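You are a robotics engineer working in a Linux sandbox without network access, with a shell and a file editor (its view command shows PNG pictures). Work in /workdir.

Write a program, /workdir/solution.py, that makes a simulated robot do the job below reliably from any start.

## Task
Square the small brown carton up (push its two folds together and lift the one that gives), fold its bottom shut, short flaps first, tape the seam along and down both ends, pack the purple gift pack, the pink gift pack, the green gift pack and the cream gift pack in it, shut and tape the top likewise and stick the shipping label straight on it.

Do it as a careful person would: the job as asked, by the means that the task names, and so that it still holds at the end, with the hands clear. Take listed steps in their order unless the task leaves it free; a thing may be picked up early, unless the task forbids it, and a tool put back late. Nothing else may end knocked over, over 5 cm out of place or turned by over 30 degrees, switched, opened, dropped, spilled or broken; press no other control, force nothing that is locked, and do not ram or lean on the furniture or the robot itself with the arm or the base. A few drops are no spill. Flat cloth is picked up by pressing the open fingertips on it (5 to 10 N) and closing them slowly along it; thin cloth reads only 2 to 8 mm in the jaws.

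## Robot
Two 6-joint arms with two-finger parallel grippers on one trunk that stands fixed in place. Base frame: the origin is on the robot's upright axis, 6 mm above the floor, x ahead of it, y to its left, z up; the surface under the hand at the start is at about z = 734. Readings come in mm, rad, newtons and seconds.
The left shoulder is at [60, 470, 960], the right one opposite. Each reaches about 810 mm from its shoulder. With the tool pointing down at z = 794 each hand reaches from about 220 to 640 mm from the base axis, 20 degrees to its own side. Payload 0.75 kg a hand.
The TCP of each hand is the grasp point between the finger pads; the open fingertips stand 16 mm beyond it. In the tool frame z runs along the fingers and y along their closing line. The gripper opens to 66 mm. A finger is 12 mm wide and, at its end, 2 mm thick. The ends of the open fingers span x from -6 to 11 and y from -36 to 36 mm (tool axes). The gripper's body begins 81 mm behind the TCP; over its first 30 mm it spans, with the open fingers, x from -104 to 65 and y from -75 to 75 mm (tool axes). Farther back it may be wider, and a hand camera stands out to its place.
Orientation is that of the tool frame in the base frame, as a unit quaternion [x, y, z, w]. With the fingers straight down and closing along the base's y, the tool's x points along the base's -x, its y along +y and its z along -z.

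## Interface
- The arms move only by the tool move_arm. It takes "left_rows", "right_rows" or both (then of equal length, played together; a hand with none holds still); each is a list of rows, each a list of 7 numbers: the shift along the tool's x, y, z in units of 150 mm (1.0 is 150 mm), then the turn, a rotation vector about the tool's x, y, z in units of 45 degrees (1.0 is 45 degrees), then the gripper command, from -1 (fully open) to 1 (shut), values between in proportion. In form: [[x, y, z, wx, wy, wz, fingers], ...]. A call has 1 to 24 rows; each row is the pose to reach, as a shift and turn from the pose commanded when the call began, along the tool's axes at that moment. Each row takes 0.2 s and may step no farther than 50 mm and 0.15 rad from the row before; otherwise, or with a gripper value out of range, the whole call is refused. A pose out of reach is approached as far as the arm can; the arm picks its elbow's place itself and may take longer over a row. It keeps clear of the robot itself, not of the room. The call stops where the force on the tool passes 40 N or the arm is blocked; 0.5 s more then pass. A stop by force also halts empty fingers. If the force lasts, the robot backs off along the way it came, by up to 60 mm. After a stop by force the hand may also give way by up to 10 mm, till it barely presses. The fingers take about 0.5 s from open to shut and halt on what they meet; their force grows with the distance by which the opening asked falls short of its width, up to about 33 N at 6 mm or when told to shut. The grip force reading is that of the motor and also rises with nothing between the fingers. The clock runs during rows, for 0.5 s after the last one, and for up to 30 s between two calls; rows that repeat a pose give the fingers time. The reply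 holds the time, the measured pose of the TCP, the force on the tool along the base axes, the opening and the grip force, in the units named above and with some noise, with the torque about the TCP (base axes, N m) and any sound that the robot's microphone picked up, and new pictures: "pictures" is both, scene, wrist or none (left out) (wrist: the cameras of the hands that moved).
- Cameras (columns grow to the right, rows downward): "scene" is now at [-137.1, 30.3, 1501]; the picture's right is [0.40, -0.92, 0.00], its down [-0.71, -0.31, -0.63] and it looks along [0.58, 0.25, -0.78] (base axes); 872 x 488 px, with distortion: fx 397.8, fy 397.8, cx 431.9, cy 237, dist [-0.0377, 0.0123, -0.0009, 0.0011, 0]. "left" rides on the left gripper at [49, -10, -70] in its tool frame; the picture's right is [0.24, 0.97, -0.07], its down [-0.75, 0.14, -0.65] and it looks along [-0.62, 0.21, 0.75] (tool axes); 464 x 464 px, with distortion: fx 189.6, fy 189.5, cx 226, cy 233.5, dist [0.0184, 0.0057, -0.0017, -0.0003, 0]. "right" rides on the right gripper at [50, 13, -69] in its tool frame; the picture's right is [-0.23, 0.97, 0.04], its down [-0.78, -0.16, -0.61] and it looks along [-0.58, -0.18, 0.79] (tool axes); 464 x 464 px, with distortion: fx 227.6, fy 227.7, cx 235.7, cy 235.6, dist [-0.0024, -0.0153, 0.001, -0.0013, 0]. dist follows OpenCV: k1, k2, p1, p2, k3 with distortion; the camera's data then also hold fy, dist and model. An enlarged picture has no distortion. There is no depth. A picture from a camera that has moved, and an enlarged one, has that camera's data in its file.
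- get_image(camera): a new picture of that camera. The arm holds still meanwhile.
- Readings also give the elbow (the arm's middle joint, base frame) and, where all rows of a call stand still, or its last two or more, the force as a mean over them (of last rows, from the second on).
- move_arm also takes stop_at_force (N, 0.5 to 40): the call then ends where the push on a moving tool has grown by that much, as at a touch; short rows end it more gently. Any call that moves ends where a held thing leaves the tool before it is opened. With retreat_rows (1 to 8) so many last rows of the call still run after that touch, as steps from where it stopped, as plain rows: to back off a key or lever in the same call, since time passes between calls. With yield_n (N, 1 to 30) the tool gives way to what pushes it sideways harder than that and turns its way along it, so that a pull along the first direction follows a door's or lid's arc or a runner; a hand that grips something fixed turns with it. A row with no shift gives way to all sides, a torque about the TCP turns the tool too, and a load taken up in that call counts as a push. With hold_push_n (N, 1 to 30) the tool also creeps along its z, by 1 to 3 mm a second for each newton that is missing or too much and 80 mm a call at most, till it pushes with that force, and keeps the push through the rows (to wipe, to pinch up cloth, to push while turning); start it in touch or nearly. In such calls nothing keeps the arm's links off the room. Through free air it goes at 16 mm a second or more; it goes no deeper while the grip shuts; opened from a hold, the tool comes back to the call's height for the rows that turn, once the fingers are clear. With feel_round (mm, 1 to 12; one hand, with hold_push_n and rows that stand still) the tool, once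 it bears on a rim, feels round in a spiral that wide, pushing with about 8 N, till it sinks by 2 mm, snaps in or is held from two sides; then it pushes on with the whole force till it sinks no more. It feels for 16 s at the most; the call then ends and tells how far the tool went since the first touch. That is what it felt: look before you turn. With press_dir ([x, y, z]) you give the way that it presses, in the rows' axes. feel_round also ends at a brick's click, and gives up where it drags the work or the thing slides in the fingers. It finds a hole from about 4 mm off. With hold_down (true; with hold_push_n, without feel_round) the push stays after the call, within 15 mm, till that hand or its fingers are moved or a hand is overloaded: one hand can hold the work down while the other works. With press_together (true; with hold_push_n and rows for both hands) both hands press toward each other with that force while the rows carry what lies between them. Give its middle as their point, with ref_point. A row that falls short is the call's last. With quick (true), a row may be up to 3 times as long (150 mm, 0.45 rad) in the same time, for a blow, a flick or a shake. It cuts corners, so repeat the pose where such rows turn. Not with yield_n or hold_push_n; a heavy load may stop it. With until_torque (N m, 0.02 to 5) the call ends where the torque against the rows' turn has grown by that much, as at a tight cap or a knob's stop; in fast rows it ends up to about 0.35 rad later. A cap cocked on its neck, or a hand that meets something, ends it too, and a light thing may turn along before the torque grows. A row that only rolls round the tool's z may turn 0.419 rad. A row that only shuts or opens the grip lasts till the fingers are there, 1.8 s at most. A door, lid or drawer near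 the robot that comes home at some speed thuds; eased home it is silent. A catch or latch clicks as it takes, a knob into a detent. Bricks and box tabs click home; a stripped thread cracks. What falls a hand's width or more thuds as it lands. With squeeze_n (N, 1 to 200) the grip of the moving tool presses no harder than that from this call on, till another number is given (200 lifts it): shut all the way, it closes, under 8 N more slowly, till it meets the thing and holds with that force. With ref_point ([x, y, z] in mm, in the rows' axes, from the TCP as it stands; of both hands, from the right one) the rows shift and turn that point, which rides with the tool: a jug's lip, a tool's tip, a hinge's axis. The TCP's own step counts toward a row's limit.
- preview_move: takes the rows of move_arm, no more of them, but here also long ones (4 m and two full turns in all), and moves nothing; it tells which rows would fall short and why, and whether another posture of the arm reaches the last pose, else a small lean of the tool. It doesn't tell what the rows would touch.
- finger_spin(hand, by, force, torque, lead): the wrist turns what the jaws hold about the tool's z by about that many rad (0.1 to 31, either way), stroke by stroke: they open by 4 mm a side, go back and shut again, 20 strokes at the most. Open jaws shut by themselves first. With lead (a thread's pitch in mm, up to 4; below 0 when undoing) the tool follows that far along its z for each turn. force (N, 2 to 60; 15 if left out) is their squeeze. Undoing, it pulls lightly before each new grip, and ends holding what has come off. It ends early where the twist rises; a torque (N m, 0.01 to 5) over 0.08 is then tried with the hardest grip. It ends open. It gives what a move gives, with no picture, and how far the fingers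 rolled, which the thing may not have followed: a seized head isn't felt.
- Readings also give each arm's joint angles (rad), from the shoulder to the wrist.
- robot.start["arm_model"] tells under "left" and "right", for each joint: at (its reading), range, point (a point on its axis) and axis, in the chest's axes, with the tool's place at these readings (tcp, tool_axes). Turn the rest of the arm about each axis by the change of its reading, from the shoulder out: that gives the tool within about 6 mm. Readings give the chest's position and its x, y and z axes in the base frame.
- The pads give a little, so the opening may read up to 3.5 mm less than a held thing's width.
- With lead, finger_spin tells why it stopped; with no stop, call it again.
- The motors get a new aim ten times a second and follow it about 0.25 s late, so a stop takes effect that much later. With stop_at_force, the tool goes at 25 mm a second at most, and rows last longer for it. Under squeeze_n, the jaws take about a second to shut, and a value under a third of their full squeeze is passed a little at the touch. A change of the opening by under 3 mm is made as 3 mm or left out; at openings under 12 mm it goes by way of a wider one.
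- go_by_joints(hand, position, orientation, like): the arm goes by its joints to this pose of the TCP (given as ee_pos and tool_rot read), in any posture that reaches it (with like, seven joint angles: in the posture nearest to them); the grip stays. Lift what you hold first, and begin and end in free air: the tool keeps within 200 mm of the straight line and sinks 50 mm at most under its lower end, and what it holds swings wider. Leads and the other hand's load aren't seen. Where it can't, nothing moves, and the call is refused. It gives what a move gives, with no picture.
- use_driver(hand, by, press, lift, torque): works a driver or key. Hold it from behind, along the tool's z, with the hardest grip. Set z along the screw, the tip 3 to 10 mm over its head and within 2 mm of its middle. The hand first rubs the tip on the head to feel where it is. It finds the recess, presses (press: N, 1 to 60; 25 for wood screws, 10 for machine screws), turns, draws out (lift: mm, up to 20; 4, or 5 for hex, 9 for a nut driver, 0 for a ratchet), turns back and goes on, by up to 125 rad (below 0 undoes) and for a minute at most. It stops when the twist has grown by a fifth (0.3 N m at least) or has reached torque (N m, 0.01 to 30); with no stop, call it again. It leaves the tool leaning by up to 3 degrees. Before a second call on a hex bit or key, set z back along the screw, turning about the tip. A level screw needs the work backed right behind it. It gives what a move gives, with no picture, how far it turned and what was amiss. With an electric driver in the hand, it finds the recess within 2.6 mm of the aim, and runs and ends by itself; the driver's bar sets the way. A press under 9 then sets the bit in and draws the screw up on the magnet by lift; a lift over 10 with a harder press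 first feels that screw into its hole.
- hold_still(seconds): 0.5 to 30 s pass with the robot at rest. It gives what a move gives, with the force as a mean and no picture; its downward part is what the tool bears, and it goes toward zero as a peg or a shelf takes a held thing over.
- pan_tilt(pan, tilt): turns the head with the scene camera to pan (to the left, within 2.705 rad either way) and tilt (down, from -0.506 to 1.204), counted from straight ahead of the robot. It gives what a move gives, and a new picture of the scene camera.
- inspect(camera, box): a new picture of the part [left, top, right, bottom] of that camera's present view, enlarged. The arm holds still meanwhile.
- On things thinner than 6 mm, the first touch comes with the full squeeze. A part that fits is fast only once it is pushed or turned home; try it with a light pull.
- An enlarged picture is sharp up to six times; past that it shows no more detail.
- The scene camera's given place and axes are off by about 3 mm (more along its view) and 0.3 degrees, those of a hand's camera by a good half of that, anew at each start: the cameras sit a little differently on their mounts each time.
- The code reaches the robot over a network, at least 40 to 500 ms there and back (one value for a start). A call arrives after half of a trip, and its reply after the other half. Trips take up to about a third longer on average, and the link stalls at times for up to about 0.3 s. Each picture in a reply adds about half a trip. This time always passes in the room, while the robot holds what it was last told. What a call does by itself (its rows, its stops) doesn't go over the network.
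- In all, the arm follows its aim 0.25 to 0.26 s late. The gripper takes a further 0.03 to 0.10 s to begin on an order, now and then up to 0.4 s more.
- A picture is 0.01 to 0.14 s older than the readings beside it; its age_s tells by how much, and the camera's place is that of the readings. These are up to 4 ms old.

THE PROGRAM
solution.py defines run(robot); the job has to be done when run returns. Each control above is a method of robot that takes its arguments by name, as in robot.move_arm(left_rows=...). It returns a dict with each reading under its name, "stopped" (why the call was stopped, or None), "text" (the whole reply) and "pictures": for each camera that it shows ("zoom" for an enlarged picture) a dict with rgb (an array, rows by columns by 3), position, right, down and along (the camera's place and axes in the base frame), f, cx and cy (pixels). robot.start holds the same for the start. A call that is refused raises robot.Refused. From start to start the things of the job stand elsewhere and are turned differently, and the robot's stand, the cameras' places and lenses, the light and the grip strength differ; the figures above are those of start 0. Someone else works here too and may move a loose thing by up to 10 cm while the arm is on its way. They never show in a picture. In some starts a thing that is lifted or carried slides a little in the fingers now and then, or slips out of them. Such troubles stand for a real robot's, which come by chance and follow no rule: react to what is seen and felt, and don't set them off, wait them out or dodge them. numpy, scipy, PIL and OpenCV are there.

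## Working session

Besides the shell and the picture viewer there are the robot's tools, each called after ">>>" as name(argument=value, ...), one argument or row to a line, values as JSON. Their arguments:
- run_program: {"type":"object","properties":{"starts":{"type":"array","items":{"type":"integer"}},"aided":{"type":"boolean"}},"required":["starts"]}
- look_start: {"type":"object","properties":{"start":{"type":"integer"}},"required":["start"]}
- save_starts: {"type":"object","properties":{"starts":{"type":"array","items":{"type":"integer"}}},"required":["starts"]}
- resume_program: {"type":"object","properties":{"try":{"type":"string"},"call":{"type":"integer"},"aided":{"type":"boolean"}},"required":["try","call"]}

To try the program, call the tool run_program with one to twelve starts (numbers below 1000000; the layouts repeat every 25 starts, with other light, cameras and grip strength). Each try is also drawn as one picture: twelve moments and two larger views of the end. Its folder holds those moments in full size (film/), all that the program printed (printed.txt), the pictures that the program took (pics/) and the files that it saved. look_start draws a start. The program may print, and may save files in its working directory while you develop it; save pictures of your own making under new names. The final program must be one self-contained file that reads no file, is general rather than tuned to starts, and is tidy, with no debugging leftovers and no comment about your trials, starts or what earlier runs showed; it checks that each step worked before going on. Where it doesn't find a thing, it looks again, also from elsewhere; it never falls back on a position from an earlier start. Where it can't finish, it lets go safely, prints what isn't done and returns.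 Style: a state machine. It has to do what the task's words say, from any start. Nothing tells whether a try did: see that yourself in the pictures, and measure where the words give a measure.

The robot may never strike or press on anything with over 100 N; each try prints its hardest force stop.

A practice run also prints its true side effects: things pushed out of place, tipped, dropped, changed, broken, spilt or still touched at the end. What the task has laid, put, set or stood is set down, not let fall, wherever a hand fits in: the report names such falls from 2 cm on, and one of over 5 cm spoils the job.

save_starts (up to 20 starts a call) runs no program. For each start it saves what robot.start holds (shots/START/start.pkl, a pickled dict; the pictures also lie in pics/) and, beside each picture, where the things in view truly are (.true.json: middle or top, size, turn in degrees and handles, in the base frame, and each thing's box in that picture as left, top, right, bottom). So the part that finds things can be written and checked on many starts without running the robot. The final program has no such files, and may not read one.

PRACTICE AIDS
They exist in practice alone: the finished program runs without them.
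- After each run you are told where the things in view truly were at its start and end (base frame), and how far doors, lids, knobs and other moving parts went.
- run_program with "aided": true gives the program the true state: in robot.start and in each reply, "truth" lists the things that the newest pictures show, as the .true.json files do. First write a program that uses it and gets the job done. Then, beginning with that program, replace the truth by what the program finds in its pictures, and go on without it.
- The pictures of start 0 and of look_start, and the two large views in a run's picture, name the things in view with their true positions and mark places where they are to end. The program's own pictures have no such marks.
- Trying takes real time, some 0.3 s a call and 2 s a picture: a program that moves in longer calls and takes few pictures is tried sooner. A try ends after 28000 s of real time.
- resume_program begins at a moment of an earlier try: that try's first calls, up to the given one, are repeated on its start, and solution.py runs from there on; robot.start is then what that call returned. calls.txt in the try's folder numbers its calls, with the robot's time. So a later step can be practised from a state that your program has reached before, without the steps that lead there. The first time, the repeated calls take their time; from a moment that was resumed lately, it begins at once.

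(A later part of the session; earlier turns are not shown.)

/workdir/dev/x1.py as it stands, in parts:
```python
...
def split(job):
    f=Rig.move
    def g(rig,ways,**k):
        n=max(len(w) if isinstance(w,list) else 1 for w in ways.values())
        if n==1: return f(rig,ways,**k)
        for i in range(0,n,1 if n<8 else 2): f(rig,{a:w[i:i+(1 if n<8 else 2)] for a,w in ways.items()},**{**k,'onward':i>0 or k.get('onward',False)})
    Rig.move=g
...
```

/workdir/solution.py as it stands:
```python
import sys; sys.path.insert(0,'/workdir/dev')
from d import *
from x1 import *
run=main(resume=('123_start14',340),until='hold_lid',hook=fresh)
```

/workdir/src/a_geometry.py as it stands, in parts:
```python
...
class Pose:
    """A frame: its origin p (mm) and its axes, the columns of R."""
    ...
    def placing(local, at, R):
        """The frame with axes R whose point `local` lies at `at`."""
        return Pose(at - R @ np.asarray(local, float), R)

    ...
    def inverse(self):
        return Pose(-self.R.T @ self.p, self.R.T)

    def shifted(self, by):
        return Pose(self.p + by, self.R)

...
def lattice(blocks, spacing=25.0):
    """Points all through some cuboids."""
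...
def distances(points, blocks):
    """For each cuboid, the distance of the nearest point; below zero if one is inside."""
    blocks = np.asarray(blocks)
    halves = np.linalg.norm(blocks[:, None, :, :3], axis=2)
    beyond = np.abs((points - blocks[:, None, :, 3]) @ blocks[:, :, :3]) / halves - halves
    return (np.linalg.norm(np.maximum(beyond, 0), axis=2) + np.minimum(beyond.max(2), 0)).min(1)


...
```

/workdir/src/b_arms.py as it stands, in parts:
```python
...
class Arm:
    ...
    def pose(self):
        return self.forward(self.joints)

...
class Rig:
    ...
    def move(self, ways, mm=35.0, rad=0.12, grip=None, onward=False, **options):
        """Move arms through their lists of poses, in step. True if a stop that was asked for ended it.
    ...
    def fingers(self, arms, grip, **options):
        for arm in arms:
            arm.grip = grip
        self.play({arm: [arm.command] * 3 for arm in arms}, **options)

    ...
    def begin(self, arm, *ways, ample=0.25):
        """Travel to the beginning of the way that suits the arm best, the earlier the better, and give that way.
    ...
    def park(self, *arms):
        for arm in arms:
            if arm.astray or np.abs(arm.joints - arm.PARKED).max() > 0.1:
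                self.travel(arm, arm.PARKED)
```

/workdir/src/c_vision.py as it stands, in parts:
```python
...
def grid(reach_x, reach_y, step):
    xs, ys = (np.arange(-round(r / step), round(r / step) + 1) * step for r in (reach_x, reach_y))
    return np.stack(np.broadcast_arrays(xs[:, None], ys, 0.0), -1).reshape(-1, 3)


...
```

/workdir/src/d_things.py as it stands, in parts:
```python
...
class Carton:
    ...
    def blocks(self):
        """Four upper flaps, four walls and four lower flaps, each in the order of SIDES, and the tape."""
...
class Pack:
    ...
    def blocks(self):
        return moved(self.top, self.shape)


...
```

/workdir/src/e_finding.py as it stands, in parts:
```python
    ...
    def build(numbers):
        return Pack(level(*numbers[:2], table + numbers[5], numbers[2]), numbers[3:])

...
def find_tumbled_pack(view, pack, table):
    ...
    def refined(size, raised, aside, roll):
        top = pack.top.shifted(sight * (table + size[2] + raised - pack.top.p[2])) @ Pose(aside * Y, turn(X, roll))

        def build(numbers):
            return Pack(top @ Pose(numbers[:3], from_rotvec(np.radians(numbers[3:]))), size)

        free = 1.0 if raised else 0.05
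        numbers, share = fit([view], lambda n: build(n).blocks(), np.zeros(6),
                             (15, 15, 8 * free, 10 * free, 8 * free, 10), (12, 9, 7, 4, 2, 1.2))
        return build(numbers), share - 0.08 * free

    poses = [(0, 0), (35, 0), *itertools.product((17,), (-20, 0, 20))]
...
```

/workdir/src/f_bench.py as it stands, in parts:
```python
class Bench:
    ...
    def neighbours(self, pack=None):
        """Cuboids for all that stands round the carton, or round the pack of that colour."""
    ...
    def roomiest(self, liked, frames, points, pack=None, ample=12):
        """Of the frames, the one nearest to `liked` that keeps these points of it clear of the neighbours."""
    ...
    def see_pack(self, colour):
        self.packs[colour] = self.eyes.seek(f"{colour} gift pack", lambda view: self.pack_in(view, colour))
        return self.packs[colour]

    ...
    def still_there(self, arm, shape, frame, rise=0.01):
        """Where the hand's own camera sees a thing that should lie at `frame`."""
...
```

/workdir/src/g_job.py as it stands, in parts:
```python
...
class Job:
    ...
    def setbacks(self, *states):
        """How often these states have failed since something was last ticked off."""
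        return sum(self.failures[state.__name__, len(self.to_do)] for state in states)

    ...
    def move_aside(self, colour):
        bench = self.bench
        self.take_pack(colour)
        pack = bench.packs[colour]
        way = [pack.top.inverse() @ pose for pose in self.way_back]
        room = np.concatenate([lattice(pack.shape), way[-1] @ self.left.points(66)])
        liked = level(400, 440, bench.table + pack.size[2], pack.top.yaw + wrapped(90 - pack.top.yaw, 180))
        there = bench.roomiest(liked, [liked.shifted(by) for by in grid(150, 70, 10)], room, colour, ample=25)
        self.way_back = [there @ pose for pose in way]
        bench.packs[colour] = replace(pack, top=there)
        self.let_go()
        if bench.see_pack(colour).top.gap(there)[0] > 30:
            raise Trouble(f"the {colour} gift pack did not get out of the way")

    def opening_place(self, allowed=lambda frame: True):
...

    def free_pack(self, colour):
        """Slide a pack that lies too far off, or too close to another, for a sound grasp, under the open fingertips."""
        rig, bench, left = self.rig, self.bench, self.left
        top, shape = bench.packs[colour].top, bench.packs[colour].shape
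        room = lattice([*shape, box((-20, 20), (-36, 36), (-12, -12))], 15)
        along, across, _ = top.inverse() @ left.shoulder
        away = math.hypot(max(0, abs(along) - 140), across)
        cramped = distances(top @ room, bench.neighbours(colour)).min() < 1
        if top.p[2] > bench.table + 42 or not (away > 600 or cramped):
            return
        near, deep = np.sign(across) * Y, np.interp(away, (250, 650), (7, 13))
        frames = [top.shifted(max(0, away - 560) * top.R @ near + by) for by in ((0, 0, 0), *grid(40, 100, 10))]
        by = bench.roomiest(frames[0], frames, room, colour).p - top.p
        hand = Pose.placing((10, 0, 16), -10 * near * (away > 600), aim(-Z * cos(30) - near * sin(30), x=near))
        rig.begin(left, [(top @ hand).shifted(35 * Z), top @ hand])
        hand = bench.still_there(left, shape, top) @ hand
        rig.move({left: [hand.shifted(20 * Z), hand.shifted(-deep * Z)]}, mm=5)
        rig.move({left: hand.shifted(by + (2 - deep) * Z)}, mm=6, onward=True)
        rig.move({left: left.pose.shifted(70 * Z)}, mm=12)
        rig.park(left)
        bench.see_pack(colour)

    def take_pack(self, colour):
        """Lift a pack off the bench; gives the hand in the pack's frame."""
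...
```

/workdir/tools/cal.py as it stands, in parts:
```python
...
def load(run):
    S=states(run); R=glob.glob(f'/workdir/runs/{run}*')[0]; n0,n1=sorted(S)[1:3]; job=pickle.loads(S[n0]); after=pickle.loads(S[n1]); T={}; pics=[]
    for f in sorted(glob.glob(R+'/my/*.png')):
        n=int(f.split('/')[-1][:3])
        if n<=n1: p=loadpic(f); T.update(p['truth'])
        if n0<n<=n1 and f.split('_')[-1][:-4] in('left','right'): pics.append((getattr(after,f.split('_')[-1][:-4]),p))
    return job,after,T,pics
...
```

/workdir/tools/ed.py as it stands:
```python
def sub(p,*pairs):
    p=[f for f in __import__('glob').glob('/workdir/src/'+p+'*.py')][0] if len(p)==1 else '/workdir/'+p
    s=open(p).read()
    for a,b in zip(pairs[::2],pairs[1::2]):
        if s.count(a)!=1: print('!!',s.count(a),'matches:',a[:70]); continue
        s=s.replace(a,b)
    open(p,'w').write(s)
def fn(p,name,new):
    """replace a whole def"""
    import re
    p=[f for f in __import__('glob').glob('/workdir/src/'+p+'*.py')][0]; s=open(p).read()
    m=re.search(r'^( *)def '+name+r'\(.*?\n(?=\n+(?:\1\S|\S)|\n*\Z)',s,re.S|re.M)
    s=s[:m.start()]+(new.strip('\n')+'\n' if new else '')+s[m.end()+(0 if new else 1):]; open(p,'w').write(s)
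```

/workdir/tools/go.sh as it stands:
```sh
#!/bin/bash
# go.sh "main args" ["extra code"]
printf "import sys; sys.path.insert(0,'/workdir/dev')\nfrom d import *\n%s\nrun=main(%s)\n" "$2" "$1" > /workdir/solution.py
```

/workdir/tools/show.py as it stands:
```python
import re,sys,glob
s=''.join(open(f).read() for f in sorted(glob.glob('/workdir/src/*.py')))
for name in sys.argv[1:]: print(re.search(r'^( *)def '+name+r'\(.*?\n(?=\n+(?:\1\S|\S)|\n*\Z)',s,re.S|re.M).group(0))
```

```bash
cd /workdir && cat > /tmp/e.py <<'EOF'
import sys; sys.path.insert(0,'tools')
from ed import *
fn('g','free_pack','''    def free_pack(self, colour):
        """Slide a pack that lies too far off, or too close to another, for a sound grasp, under the open fingertips."""
        rig, bench, left = self.rig, self.bench, self.left
        pack = bench.packs[colour]
        room = lattice([*pack.shape, box((-20, 20), (-36, 36), (-12, -12))], 15)
        along, across, _ = pack.top.inverse() @ left.shoulder
        away = math.hypot(max(0, abs(along) - 140), across)
        cramped = distances(pack.top @ room, bench.neighbours(colour)).min() < 1
        if pack.top.p[2] > bench.table + 42 or not (away > 600 or cramped):
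            return
        near, deep = np.sign(across) * Y, np.interp(away, (250, 650), (7, 13))
        frames = [pack.top.shifted(max(0, away - 560) * pack.top.R @ near + by) for by in ((0, 0, 0), *grid(40, 100, 10))]
        by = bench.roomiest(frames[0], frames, room, colour).p - pack.top.p
        hands = [pack.top @ Pose.placing((10, 0, 16), -10 * near * (away > 600), aim(-Z * cos(lean) - near * sin(lean), x=near))
                 for lean in (30, 20, 10, 0)]
        way = rig.begin(left, *([hand.shifted(35 * Z), hand, hand.shifted(by), hand.shifted(by + 70 * Z)] for hand in hands))
        hand = bench.still_there(left, pack.shape, pack.top) @ pack.top.inverse() @ way[1]
        rig.move({left: [hand.shifted(20 * Z), hand.shifted(-deep * Z)]}, mm=5)
        rig.move({left: hand.shifted(by + (2 - deep) * Z)}, mm=6, onward=True)
        rig.move({left: left.pose.shifted(70 * Z)}, mm=12)
        rig.park(left)
        bench.see_pack(colour)
''')
sub('g','''        bench.see_pack(colour)
        rig.fingers([left], OPEN)
        self.free_pack(colour)''','''        for other in bench.packs if self.setbacks(self.clear_packs, self.pack_gift) else [colour]:
            bench.see_pack(other)
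        rig.fingers([left], OPEN)
        self.free_pack(colour)''')
sub('e','''        return build(numbers), share - 0.08 * free
''','''        sunk = max(0.0, table - 3 - lattice(build(numbers).blocks())[:, 2].min())
        return build(numbers), share - 0.08 * free - 0.03 * sunk
''')
EOF
python3 /tmp/e.py; cat tools/dryall.sh; cat tools/dry2.py | head -60; ls shots
```

```text
#!/bin/bash
cd /workdir; export OMP_NUM_THREADS=1 OPENBLAS_NUM_THREADS=1
(python3 tools/dry2.py 0 1 2 3 4 5 6 7 8 > /tmp/d1.txt 2>&1 & python3 tools/dry2.py 9 10 11 12 13 14 15 16 17 > /tmp/d2.txt 2>&1; wait); cat /tmp/d1.txt /tmp/d2.txt | sed -E 's/ [a-z_]+\/[lr]\/swing:| gz[^ ]*//g'
"""kinematic dry run of the whole job on saved layouts, with perception replaced by expectations"""
import sys,tempfile; sys.path.insert(0,'/workdir/dev'); from d import *
def dry(start):
    st=pickle.load(open(f'/workdir/shots/{start}/start.pkl','rb')); T={}
    for f in glob.glob(f'/workdir/runs/*_start{start}/my/00*scene.json')[-1:]: T.update(json.load(open(f)).get('truth',{}))
    for j in (0,25,50):
        for f in glob.glob(f'/workdir/shots/{start%25+j}/pics/*.true.json'): T.update({t['name']:t for t in json.load(open(f))['things']})
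    T.setdefault('red tape gun',dict(centre=[450,-420,0],yaw=0)); z=T['small brown carton']['foot_top_z'][0]; out=[]; worst={}
    class Fake:
        Refused=KeyError; start=st; n=0
        def __init__(s): s.a={k:Arm(k,st) for k in('left','right')}
        def rep(s):
            s.n+=1; r=dict(stopped=None,text='time_s',pictures={k:st['pictures'].get(k,st['pictures']['scene']) for k in('scene','zoom','left','right')})
            for k,a in s.a.items(): r.update({k+'_ee_pos':a.command.p,k+'_tool_rot':Rotation.from_matrix(a.command.R).as_quat(),k+'_joint angles':np.insert(a.motors,2,0),k+'_force':[0,30 if k=='left' else -30,19] if getattr(job.state,'__name__','')!='open_carton' else [0,-12 if (job.bench.base.inverse()@(a.forward(a.motors+getattr(job,k).zero)@TIP))[1]>-280 else -5,19],k+'_width':a.width,k+'_finger_force':float(os.environ.get('GRIP',23))})
            return r
        def move_arm(s,**k):
            name=getattr(job.state,'__name__','')
            for n,a in s.a.items():
                c=a.command; real=getattr(job,n)
                for row in k.get(n+'_rows',[]):
                    a.command=c@Pose(np.array(row[:3])*150,from_rotvec(np.array(row[3:6])*math.pi/4)); q=a.solve(a.command,a.motors)
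                    if min((q-a.LOW).min(),(a.HIGH-q).min())<0 or np.abs(q-a.motors).max()>1.2: worst[name,n[0],'limit']=I(np.degrees(q))
                    a.motors=q; a.width=max({'stand_carton':8,'take_gun':22,'put_gun_back':22,'lay_tape':22+2*(abs((job.bench.carton.seam.inverse()@a.command@job.gun_grip.inverse()@Gun.ROLLER)[0])<109 if name=='lay_tape' else 0),'pack_gift':job.bench.pack_size[1],'clear_packs':job.bench.pack_size[1],'square_carton':3,'turn_carton':3,'spread_flaps':3}.get(name,0),33-33*row[6])
                    b=job.bench; obs={'plat':[Rig.PLATFORM],'pack':b.pack_blocks() if 'pack' not in name else [],'gun':moved(b.gun,Gun.BULK) if b.gun and 'gun' not in name else [],'feed':moved(b.label,Label.FEEDER) if b.label else [],'carton':b.carton.blocks() if name in('take_gun','put_gun_back','take_label','check_tape') and n=='right' or name=='pack_gift' and a.command.gap(b.carton.frame)[0]>100 else []}
                    P=a.command@real.points(a.width)
                    if real.load and a.command.p[2]>z+75: worst['gz',name[:3],'']=max(round(abs(a.command.R[2,2]),2),worst.get(('gz',name[:3],''),0))
                    for o,bl in obs.items():
                        d=distances(P,bl).min() if bl else 99
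                        if d<8: o+=str([x.lineno for x in traceback.extract_stack() if x.name==name][:1]); worst[name,n[0],o]=min(round(d),worst.get((name,n[0],o),99))
                    if 'stop_at_force' in k and (a.forward(a.motors+real.zero)@TIP)[2]<z: r=s.rep(); r['stopped']="in row 5 row's line"; return r
            r=s.rep(); r['text']='heard: rip' if name=='lay_tape' else ''; return r
        def go_by_joints(s,hand,position,orientation,like=None):
            worst[getattr(job.state,'__name__',''),hand[0],'swing']=''; a=s.a[hand]; a.command=Pose(position,Rotation.from_quat(orientation).as_matrix()); a.motors=a.solve(a.command,np.delete(like,2)); return s.rep()
        def __getattr__(s,n): return lambda **k:s.rep()
    Arm.droop=lambda s,q:(np.zeros(6),np.zeros(6))
    def flat(b,measure_table=0): t=T['small brown carton']; b.base=T.get('moved') or level(*t['centre'][:2],z,t['yaw']+90); b.table=z; b.carton=Carton.lying(b.base,2)
    def lying(b): b.carton=Carton.lying(b.base,20)
    def carton(b,guess=None,loose=(),**k): b.carton=replace(guess,upper=(90,)*4) if guess and guess.upper[2]==70 else guess or b.carton; return b.carton
    def pack(b,c): t=T[c+' gift pack']; b.packs[c]=b.packs.get(c) or Pack(level(*t['centre'][:2],z+t['size'][2],wrapped(t['yaw'],180)),vec(*t['size'])); return b.packs[c]
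    def gun(b): t=T['red tape gun']; b.gun=level(*t['centre'][:2],z+29,t['yaw'])@Pose((37,10,0))
    def label(b): t=T['shipping label']; b.label=level(*t['centre'],t['yaw']+90)
    Bench.see_flat_carton,Bench.see_lying_carton,Bench.see_carton,Bench.see_pack,Bench.see_gun,Bench.see_label=flat,lying,carton,pack,gun,label
    h.find_carton=lambda v,g,*a:(g,len(g.tape)+3*bool(g.lower)); h.find_band=lambda *a:(0,1); h.label_stands_out=lambda *a:0; h.find_stuck_label=lambda v,p:(p,1); h.find_tape=lambda v,f,p:np.ones((3,2),bool); View.unprinted=lambda v,p:v; h.slide=lambda v,s,f,*a:(f,1); h.find_held=lambda v,s,f,*a:(f,1); h.calibrate=lambda *a:({},np.zeros(3),1); h.camera_offset=lambda *a:np.zeros(3)
    exec(os.environ.get('DRY',''),globals(),locals())
    if os.path.exists('/workdir/tools/drymore.py'): exec(open('/workdir/tools/drymore.py').read(),globals(),locals())
    f=Fake(); job=Job(f); job.TRIES=1; job.run()
    print(start,f.n,*[f'{a}/{b}/{c}:{v}' for (a,b,c),v in worst.items()],flush=True)
for k in sys.argv[1:] or range(18): dry(int(k))
0
1
10
11
12
13
14
15
16
17
2
25
26
27
28
29
3
30
31
32
33
34
35
36
37
38
39
4
40
41
42
5
50
51
52
53
54
55
56
57
6
7
8
9
```

>>> save_starts(
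  starts=[43,44,45,46,47,48,49],
)

```text
shots/43: start.pkl, pics/000_scene.true.json, pics/000_right.true.json, pics/000_left.true.json
shots/44: start.pkl, pics/000_scene.true.json, pics/000_right.true.json, pics/000_left.true.json
shots/45: start.pkl, pics/000_scene.true.json, pics/000_right.true.json, pics/000_left.true.json
shots/46: start.pkl, pics/000_scene.true.json, pics/000_right.true.json, pics/000_left.true.json
shots/47: start.pkl, pics/000_scene.true.json, pics/000_right.true.json, pics/000_left.true.json
shots/48: start.pkl, pics/000_scene.true.json, pics/000_right.true.json, pics/000_left.true.json
shots/49: start.pkl, pics/000_scene.true.json, pics/000_right.true.json, pics/000_left.true.json
```

```bash
cd /workdir && export OMP_NUM_THREADS=1 OPENBLAS_NUM_THREADS=1; (python3 tools/dry2.py 43 44 45 46 14 > /tmp/d1.txt 2>&1 & python3 tools/dry2.py 47 48 49 1 > /tmp/d2.txt 2>&1; wait); cat /tmp/d1.txt /tmp/d2.txt | sed -E 's/ [a-z_]+\/[lr]\/swing:| gz[^ ]*//g'; tools/go.sh ""; cat solution.py
```

```text
43 356 at/[380,80,0]/:17 at/[395,-25,65]/:33 lay_tape/r/plat[590]:-21 lay_tape/r/plat[592]:-18 take_label/r/feed[839]:-36 lab/[20,0,-1]/:
44 368 at/[380,90,0]/:12 clear_packs/l/plat[178]:4 at/[270,500,90]/:28 at/[395,-25,65]/:45 lay_tape/r/plat[587]:3 lay_tape/r/plat[590]:-26 lay_tape/r/plat[592]:-24 take_label/r/feed[839]:-36 lab/[20,0,-1]/:
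45 374 at/[410,10,0]/:8 at/[500,500,-90]/:10 at/[380,130,0]/:-3 open_carton/r/gun[242]:-7 open_carton/r/gun[244]:-21 open_carton/l/pack[246]:-8 open_carton/r/gun[246]:-21 open_carton/l/pack[250]:-10 open_carton/r/gun[251]:-21 open_carton/r/gun[254]:-21 open_carton/r/gun[259]:-10 open_carton/r/gun[263]:2 open_carton/l/pack[270]:8 stand_carton/r/gun[306]:-2 take_gun/r/carton[536]:5 take_gun/r/carton[537]:0 put_gun_back/r/carton[610]:0 at/[355,25,65]/:17 flip_carton/r/gun[665]:-2 flip_carton/r/gun[667]:-3 lay_tape/r/plat[590]:-12 lay_tape/r/plat[592]:-9 take_label/r/feed[839]:-35 lab/[35,0,-1]/:
  NOREACH take_pack left -0.04 [1,37,82,3,67,177] [1,42,83,3,73,177] d [495,492]
46 364 at/[380,60,0]/:20 at/[395,-25,65]/:12 pack_gift/l/limit:[1,33,87,3,72,177] lay_tape/r/plat[590]:-9 lay_tape/r/plat[592]:-6 take_label/r/feed[839]:-36 lab/[20,0,-1]/:
14 371 at/[380,90,0]/:28 at/[550,460,-90]/:26 at/[395,-25,65]/:45 lay_tape/r/plat[587]:3 lay_tape/r/plat[590]:-26 lay_tape/r/plat[592]:-24 take_label/r/feed[839]:-36 lab/[20,0,-1]/:
47 362 at/[380,90,0]/:23 at/[395,-25,65]/:23 lay_tape/r/plat[590]:-14 lay_tape/r/plat[592]:-11 take_label/r/feed[839]:-36 lab/[20,0,-1]/:
48 356 at/[380,90,0]/:27 at/[395,-25,65]/:46 lay_tape/r/plat[587]:5 lay_tape/r/plat[590]:-24 lay_tape/r/plat[592]:-21 take_label/r/feed[839]:-36 lab/[20,0,-1]/:
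49 376 at/[380,70,0]/:12 at/[400,500,90]/:28 at/[380,90,0]/:13 at/[395,-25,65]/:48 lay_tape/r/plat[590]:-17 lay_tape/r/plat[592]:-14 take_label/r/feed[839]:-36 lab/[20,0,-1]/:
1 363 at/[380,90,0]/:18 at/[395,-25,65]/:44 at/[609,339,84]/:155 lay_tape/r/plat[587]:7 lay_tape/r/plat[590]:-22 lay_tape/r/plat[592]:-19 take_label/r/feed[839]:-36 lab/[20,0,-1]/:
import sys; sys.path.insert(0,'/workdir/dev')
from d import *

run=main()
```

```bash
cd /workdir && python3 - <<'EOF'
import json,cv2,numpy as np
for s in range(43,50):
    T=json.load(open(f'shots/{s}/pics/000_scene.true.json'))['things']
    print(s,*[f"{t['name'].split()[0] if 'pack' in t['name'] else t['name'].split()[-1]}:{[round(x) for x in t['centre'][:2]]}/{round(t['yaw'])}" for t in T if any(k in t['name'] for k in ('gift','gun','small brown','shipping label'))])
ims=[cv2.imread(f'shots/{s}/pics/000_scene.png') for s in (45,46)]
cv2.imwrite('v/a.png',np.vstack(ims))
EOF
sed -n 195,322p src/g_job.py
```

```text
    def opening_place(self, allowed=lambda frame: True):
        """The place for the flat carton where the hands have most room beside its folds."""
        liked = level(*self.OPENING, self.bench.table)
        frames = [liked.shifted(by).turned(Z, yaw) for by in grid(30, 80, 10) for yaw in range(-4, 13, 4)]
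        return self.bench.roomiest(liked, [self.bench.base, *filter(allowed, frames)], self.OPENING_ROOM)

    # ------------------------------------------------------------ squaring the carton up

    def place_carton(self):
        """Slide the flat carton to its place, in stages if the straight way is barred."""
        bench, sheet = self.bench, self.SHEET
        for last in (False, False, False, True):
            base, neighbours = bench.base, bench.neighbours()
            least = min(5, distances(base @ sheet, neighbours).min())
            there = self.opening_place(lambda frame: distances(base.toward(frame, 0.5) @ sheet, neighbours).min() >= least)
            slack = 40 if last else 20 if distances(base @ self.OPENING_ROOM, neighbours).min() > 7 else 6
            if np.abs(there @ sheet - base @ sheet).max() < slack:
                return self.open_carton
            self.again = self.clear_packs
            self.drag(base, there, (-35, -85, 10), 160, self.check_flat_carton)
            self.rig.park(self.left, self.right)
            bench.see_all()
        raise Trouble("the carton does not slide with the hands")

    def check_flat_carton(self):
        bench = self.bench
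        seen, share = slide([self.eyes.close(bench.carton.blocks())], Carton.lying(Pose(), bench.gape).blocks(), bench.base)
        if share < 0.35 or seen.gap(bench.base)[0] > 4:
            raise Trouble("the carton has been moved")

    def open_carton(self):
        """Push the right fold, at the height of its crease, against the left hand, and lift it as it gives."""
        rig, bench, left, right = self.rig, self.bench, self.left, self.right
        self.again = self.check_opened
        along = bench.base.R[:, 1]

        def tip(side, at, lean):
            return Pose.placing((2, -2 * side, 16), at, aim(-Z * cos(lean) - side * along * sin(lean), y=along))

        def beside(side, height):
            return tip(side, bench.base @ (-5, 219 * side - 86, height), 23 + 5 * side)

        def edge():
            return right.pose @ (2, 2, 16)

        for arm, way in self.both(beside, (90,), (0,)).items():
            rig.begin(arm, way)
        rig.move(self.both(beside, (50,)), grip=SHUT)
        self.check_flat_carton()
        rig.move(self.both(beside, (18,)), mm=12)
        for arm in (left, right):
            if not rig.touch(arm, -40 * Z) or abs((arm.pose @ TIP)[2] - bench.table) > 9:
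                raise Trouble("a fingertip did not come down on the bench")
        ajar = max(0.0, bench.gape - 4)
        start = edge() + Z * (self.push_height + Carton.SHORT * sin(ajar))
        rig.play({left: [left.command.shifted(-4 * Z)]})
        rig.move({right: [tip(-1, start - 5 * along, 24), tip(-1, start + 2 * along - 2 * Z, 24)]}, mm=3)
        for _ in range(17):
            if -right.force @ along < 11:
                rig.play({right: [right.command.shifted(3 * along + 0.4 * Z * (start - edge()))]})
        if not 12 < (edge() - start) @ along < 42:
            self.push_height -= 1.0
            raise Trouble("the hands did not meet the folds")
        crease, radius, arc = edge() + Carton.SHORT * (along * cos(ajar) - Z * sin(ajar)) - 6 * Z, Carton.SHORT - 8, []
        rig.play({right: [right.command.shifted((Z + 0.4 * along) * lift) for lift in (8, 16, 22, 26)]})
        for angle in np.linspace(10 + ajar, 74, 9):
            spoke = Z * sin(angle) - along * cos(angle)
            arc.append(tip(-1, crease + radius * spoke, 24))
            rig.play({right: right.commands(arc[-1:])})
            radius += np.clip((right.force @ spoke - np.interp(angle, (18, 42), (20, 10))) / 3, -3, 4)
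            if np.linalg.norm(edge() - crease) > Carton.SHORT + 8 or -right.force @ along > 34:
                self.push_height += 1.0
                break
        down = arc[:1:-1] if len(arc) > 6 else [arc[-1].shifted(-2.5 * len(arc) * along), arc[0].shifted(-5 * along)]
        rig.move({right: [*down, down[-1].shifted(10 * Z - 45 * along), down[-1].shifted(90 * Z - 60 * along)]}, mm=20)
        rig.move({left: left.pose.shifted(100 * Z + 20 * along)})
        return self.check_opened

    def check_opened(self):
        self.rig.park(self.left, self.right)
        self.bench.see_lying_carton()
        self.again = self.clear_packs
        if self.bench.carton.corner < 12:
            raise Trouble("the carton has not opened")
        return self.stand_carton

    def stand_carton(self):
        """Pinch the raised fold, and roll the carton onto its top flaps."""
        rig, bench, right = self.rig, self.bench, self.right
        self.again = self.check_opened
        across, along = bench.base.R.T[:2]
        corner = bench.carton.corner
        low = bench.base @ (0, 120, Carton.CARD)
        raised = low - Carton.LONG * along + Carton.SHORT * (Z * sin(corner) - along * cos(corner))

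        def fork(at, slope, deep, over=0):
            ahead, up = along * cos(slope) - Z * sin(slope), along * sin(slope) + Z * cos(slope)
            return Pose.placing(TIP, at + deep * ahead + over * up - 20 * across, aim(ahead * cos(20) + across * sin(20), y=up))

        def sheet(roll, slope, lift):
            middle = low - 205 * cos(slope) * along + Z * (lift + 205 * sin(slope) + 133 * sin(roll) * cos(slope))
            return Pose(middle, turn(across, -slope) @ aim(Z * sin(roll) - across * cos(roll), y=along))

        grip = sheet(0, 20, 0).inverse() @ fork(low, 20, -368)
        rolling = [sheet(*step) @ grip for step in ((0, 20, 0), (20, 14, 12), (45, 8, 15), (70, 3, 15), (90, 0, 15), (90, 0, -5))]
        for slope in (28, 35, 42, 48, 55):
            entry = [fork(raised, slope, -60, 5), fork(raised, slope, 0, 10), fork(raised, slope, 30, slope / 2.7), rolling[0]]
            if rig.clearance(right, entry, bench.neighbours(), 66).min() > 6:
                break
        rig.fingers([right], OPEN)
        rig.begin(right, entry + rolling)
        rig.move({right: entry}, mm=15)
        rig.fingers([right], SHUT)
        if not 4 < right.width < 16:
            raise Trouble("the fold is not between the fingers")
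        self.again = self.check_standing
        bench.carton = Carton(sheet(90, 0, 0).shifted(-20 * across), 25.0)
        rig.move({right: rolling[1:]}, mm=10, rad=0.08)
        rig.move({right: rolling[-1].shifted(5 * Z)}, mm=0.5, ease=OPEN)
        rig.move({right: right.pose.shifted(30 * Z - 90 * along)}, mm=10)
        return self.check_standing

    def check_standing(self):
        self.again = self.check_opened
        self.rig.park(self.left, self.right)
        self.bench.see_carton(reach=64)
        return self.square_carton
Traceback (most recent call last):
  File "<stdin>", line 4, in <module>
KeyError: 'centre'
```

View /workdir/v/a.png

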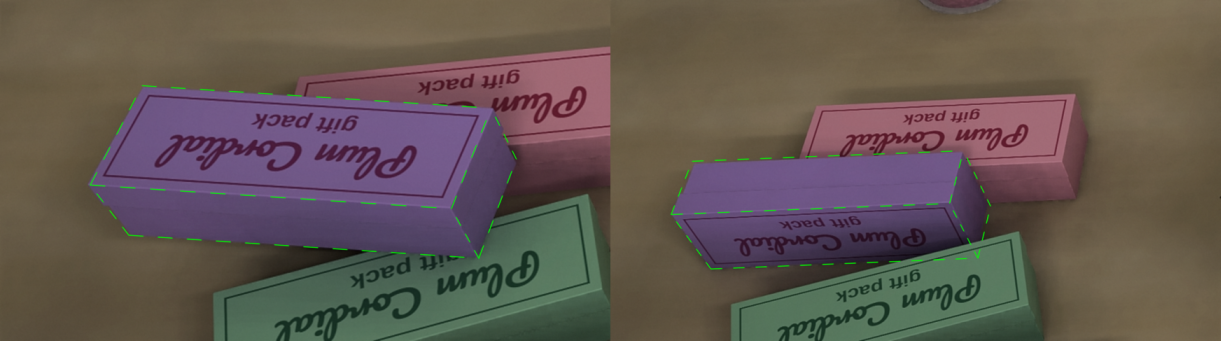

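```bash
cd /workdir && python3 - <<'EOF'
import json,cv2,numpy as np
for s in range(43,50):
    T=json.load(open(f'shots/{s}/pics/000_scene.true.json'))['things']
    print(s,*[f"{t['name'].split()[0] if 'pack' in t['name'] else t['name'].split()[-1]}:{[round(x) for x in t['centre'][:2]]}/{round(t['yaw'])}" for t in T if 'centre' in t and any(k in t['name'] for k in ('gift','gun','small brown','shipping label'))])
ims=[cv2.imread(f'shots/{s}/pics/000_scene.png') for s in (45,46)]
cv2.imwrite('v/a.png',np.vstack(ims))
EOF
python3 tools/show.py see_gun; sed -n '/^class Gun/,/^class /p' src/d_things.py
```

```text
    def see_gun(self):
        def finder(view):
            score, gun = find_gun(view, grid(250, 300, 6) + (480, -330, self.table + Gun.HEIGHT))
            gun, share = slide([self.eyes.close(moved(gun, Gun.BULK))], Gun.SHAPE, gun, (12, 7, 4, 2, 1.2))
            return gun if score > 0.15 and share > 0.45 else None

        self.gun = self.eyes.seek("tape gun", finder)

class Gun:
    """The tape gun's shape. Its frame lies amid the roll: x away from the handle, z up as it lies."""

    HEIGHT = 29.0
    ROLLER, RIM, HANDLE = vec(105.5, -60.5, 0), vec(105, -72, -27), vec(-75, -29, -1)
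    SHAPE = [box((-189, -61), (-40, -18), (-15, 13)), *loop(circle((0, 0, 24), 54.0, 28)),
             *loop(circle((0, 0, 24), 37.7, 24)), *loop(circle(ROLLER + 25 * Z, 12.5, 8))]
    BULK = [box((-190, -60), (-41, -17), (-16, 16)), box((40, 105), (-60, -20), (-29, 26)), box((93, 118), (-73, -48), (-29, 26)),
            *(block(level(0, 0, 0, yaw), (108, 45, 58)) for yaw in (0, 45, 90, 135))]
    GRIP = Pose.placing((2, 0, 16), (-76, -29, -15), aim(X * sin(2) - Z * cos(2), y=-Y))
    RED = np.array([*circle((0, 0, 24), 24, 8), *[(x, -29, 15) for x in range(-180, -75, 14)]])


class Label:Traceback (most recent call last):
  File "<stdin>", line 4, in <module>
KeyError: 'yaw'
```

View /workdir/v/a.png

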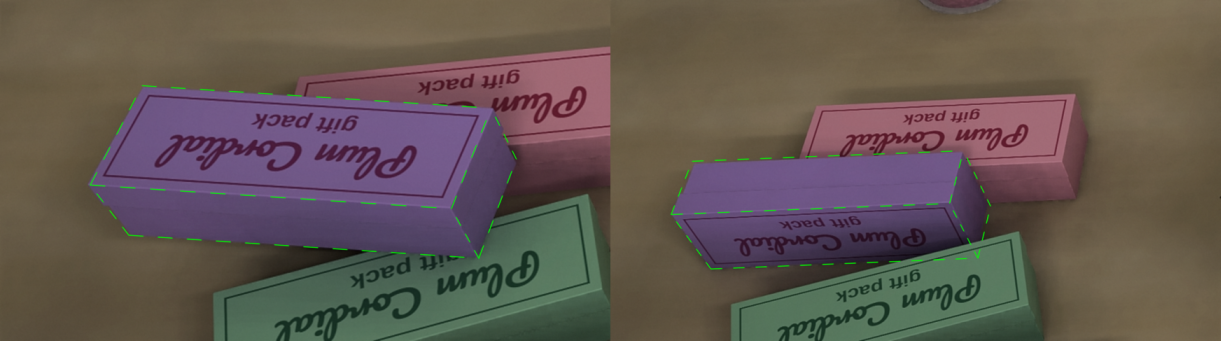

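```bash
cd /workdir && python3 - <<'EOF'
import json,cv2,numpy as np
ims=[cv2.imread(f'shots/{s}/pics/000_scene.png') for s in (45,46)]
cv2.imwrite('v/a.png',np.vstack(ims))
for s in range(43,50):
    T=json.load(open(f'shots/{s}/pics/000_scene.true.json'))['things']
    print(s,*[f"{t['name'].split()[0] if 'pack' in t['name'] else t['name'].split()[-1]}:{[round(x) for x in t['centre'][:2]]}/{round(t.get('yaw',999))}" for t in T if 'centre' in t and any(k in t['name'] for k in ('gift','gun','small brown','shipping label'))])
EOF
```

```text
43 carton:[350, 104]/-88 purple:[628, 331]/89 pink:[402, 341]/-84 green:[285, 347]/105 cream:[469, 304]/92 label:[607, -179]/-95 flap:[263, -70]/999 wall:[357, -66]/999 flap:[256, 100]/999 flap:[258, 135]/999 wall:[348, 139]/999 flap:[451, -62]/999 flap:[443, 108]/999 flap:[438, 143]/999
44 carton:[421, 93]/-104 purple:[230, 465]/85 pink:[418, 347]/-101 green:[541, 399]/65 cream:[325, 361]/62 label:[589, -218]/-99 wall:[380, -71]/999 flap:[289, -48]/999 flap:[471, -94]/999 flap:[330, 116]/999 wall:[430, 127]/999 flap:[343, 149]/999 flap:[512, 70]/999 flap:[517, 105]/999
45 carton:[340, 148]/-80 purple:[333, 434]/-104 pink:[415, 364]/-114 green:[618, 128]/-80 cream:[565, 379]/86 label:[631, -194]/-81 wall:[371, -19]/999 flap:[278, -36]/999 flap:[463, -2]/999 flap:[248, 131]/999 wall:[334, 182]/999 flap:[432, 165]/999 flap:[245, 166]/999 flap:[422, 199]/999 gun:[378, -249]/37
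46 carton:[380, 62]/-99 purple:[361, 330]/-91 pink:[522, 449]/-3 green:[451, 282]/-98 cream:[274, 310]/102 label:[633, -248]/-92 wall:[386, 97]/999 wall:[355, -106]/999 flap:[288, 76]/999 flap:[297, 110]/999 flap:[262, -92]/999 flap:[473, 48]/999 flap:[475, 83]/999 flap:[447, -120]/999
47 carton:[383, 158]/-66 purple:[550, 270]/151 pink:[266, 395]/68 green:[496, 435]/-84 cream:[358, 465]/-69 label:[693, -152]/-75 flap:[368, -36]/999 wall:[453, 3]/999 flap:[298, 119]/999 flap:[287, 153]/999 wall:[369, 190]/999 flap:[539, 41]/999 flap:[469, 196]/999 flap:[451, 226]/999 gun:[454, -318]/-19
48 carton:[368, 114]/-90 purple:[349, 357]/93 pink:[282, 330]/91 green:[526, 399]/-96 cream:[430, 371]/-105 label:[607, -192]/-90 wall:[367, -56]/999 flap:[273, -56]/999 flap:[461, -57]/999 flap:[274, 114]/999 wall:[368, 149]/999 flap:[462, 113]/999 flap:[278, 149]/999 flap:[458, 148]/999
49 carton:[485, 85]/-107 purple:[319, 273]/-93 pink:[649, 377]/-94 green:[543, 328]/-61 cream:[424, 334]/-84 label:[637, -255]/-81 flap:[346, -49]/999 flap:[410, 146]/999 wall:[435, -77]/999 flap:[396, 113]/999 wall:[496, 119]/999 flap:[525, -105]/999 flap:[582, 93]/999 flap:[575, 58]/999
```

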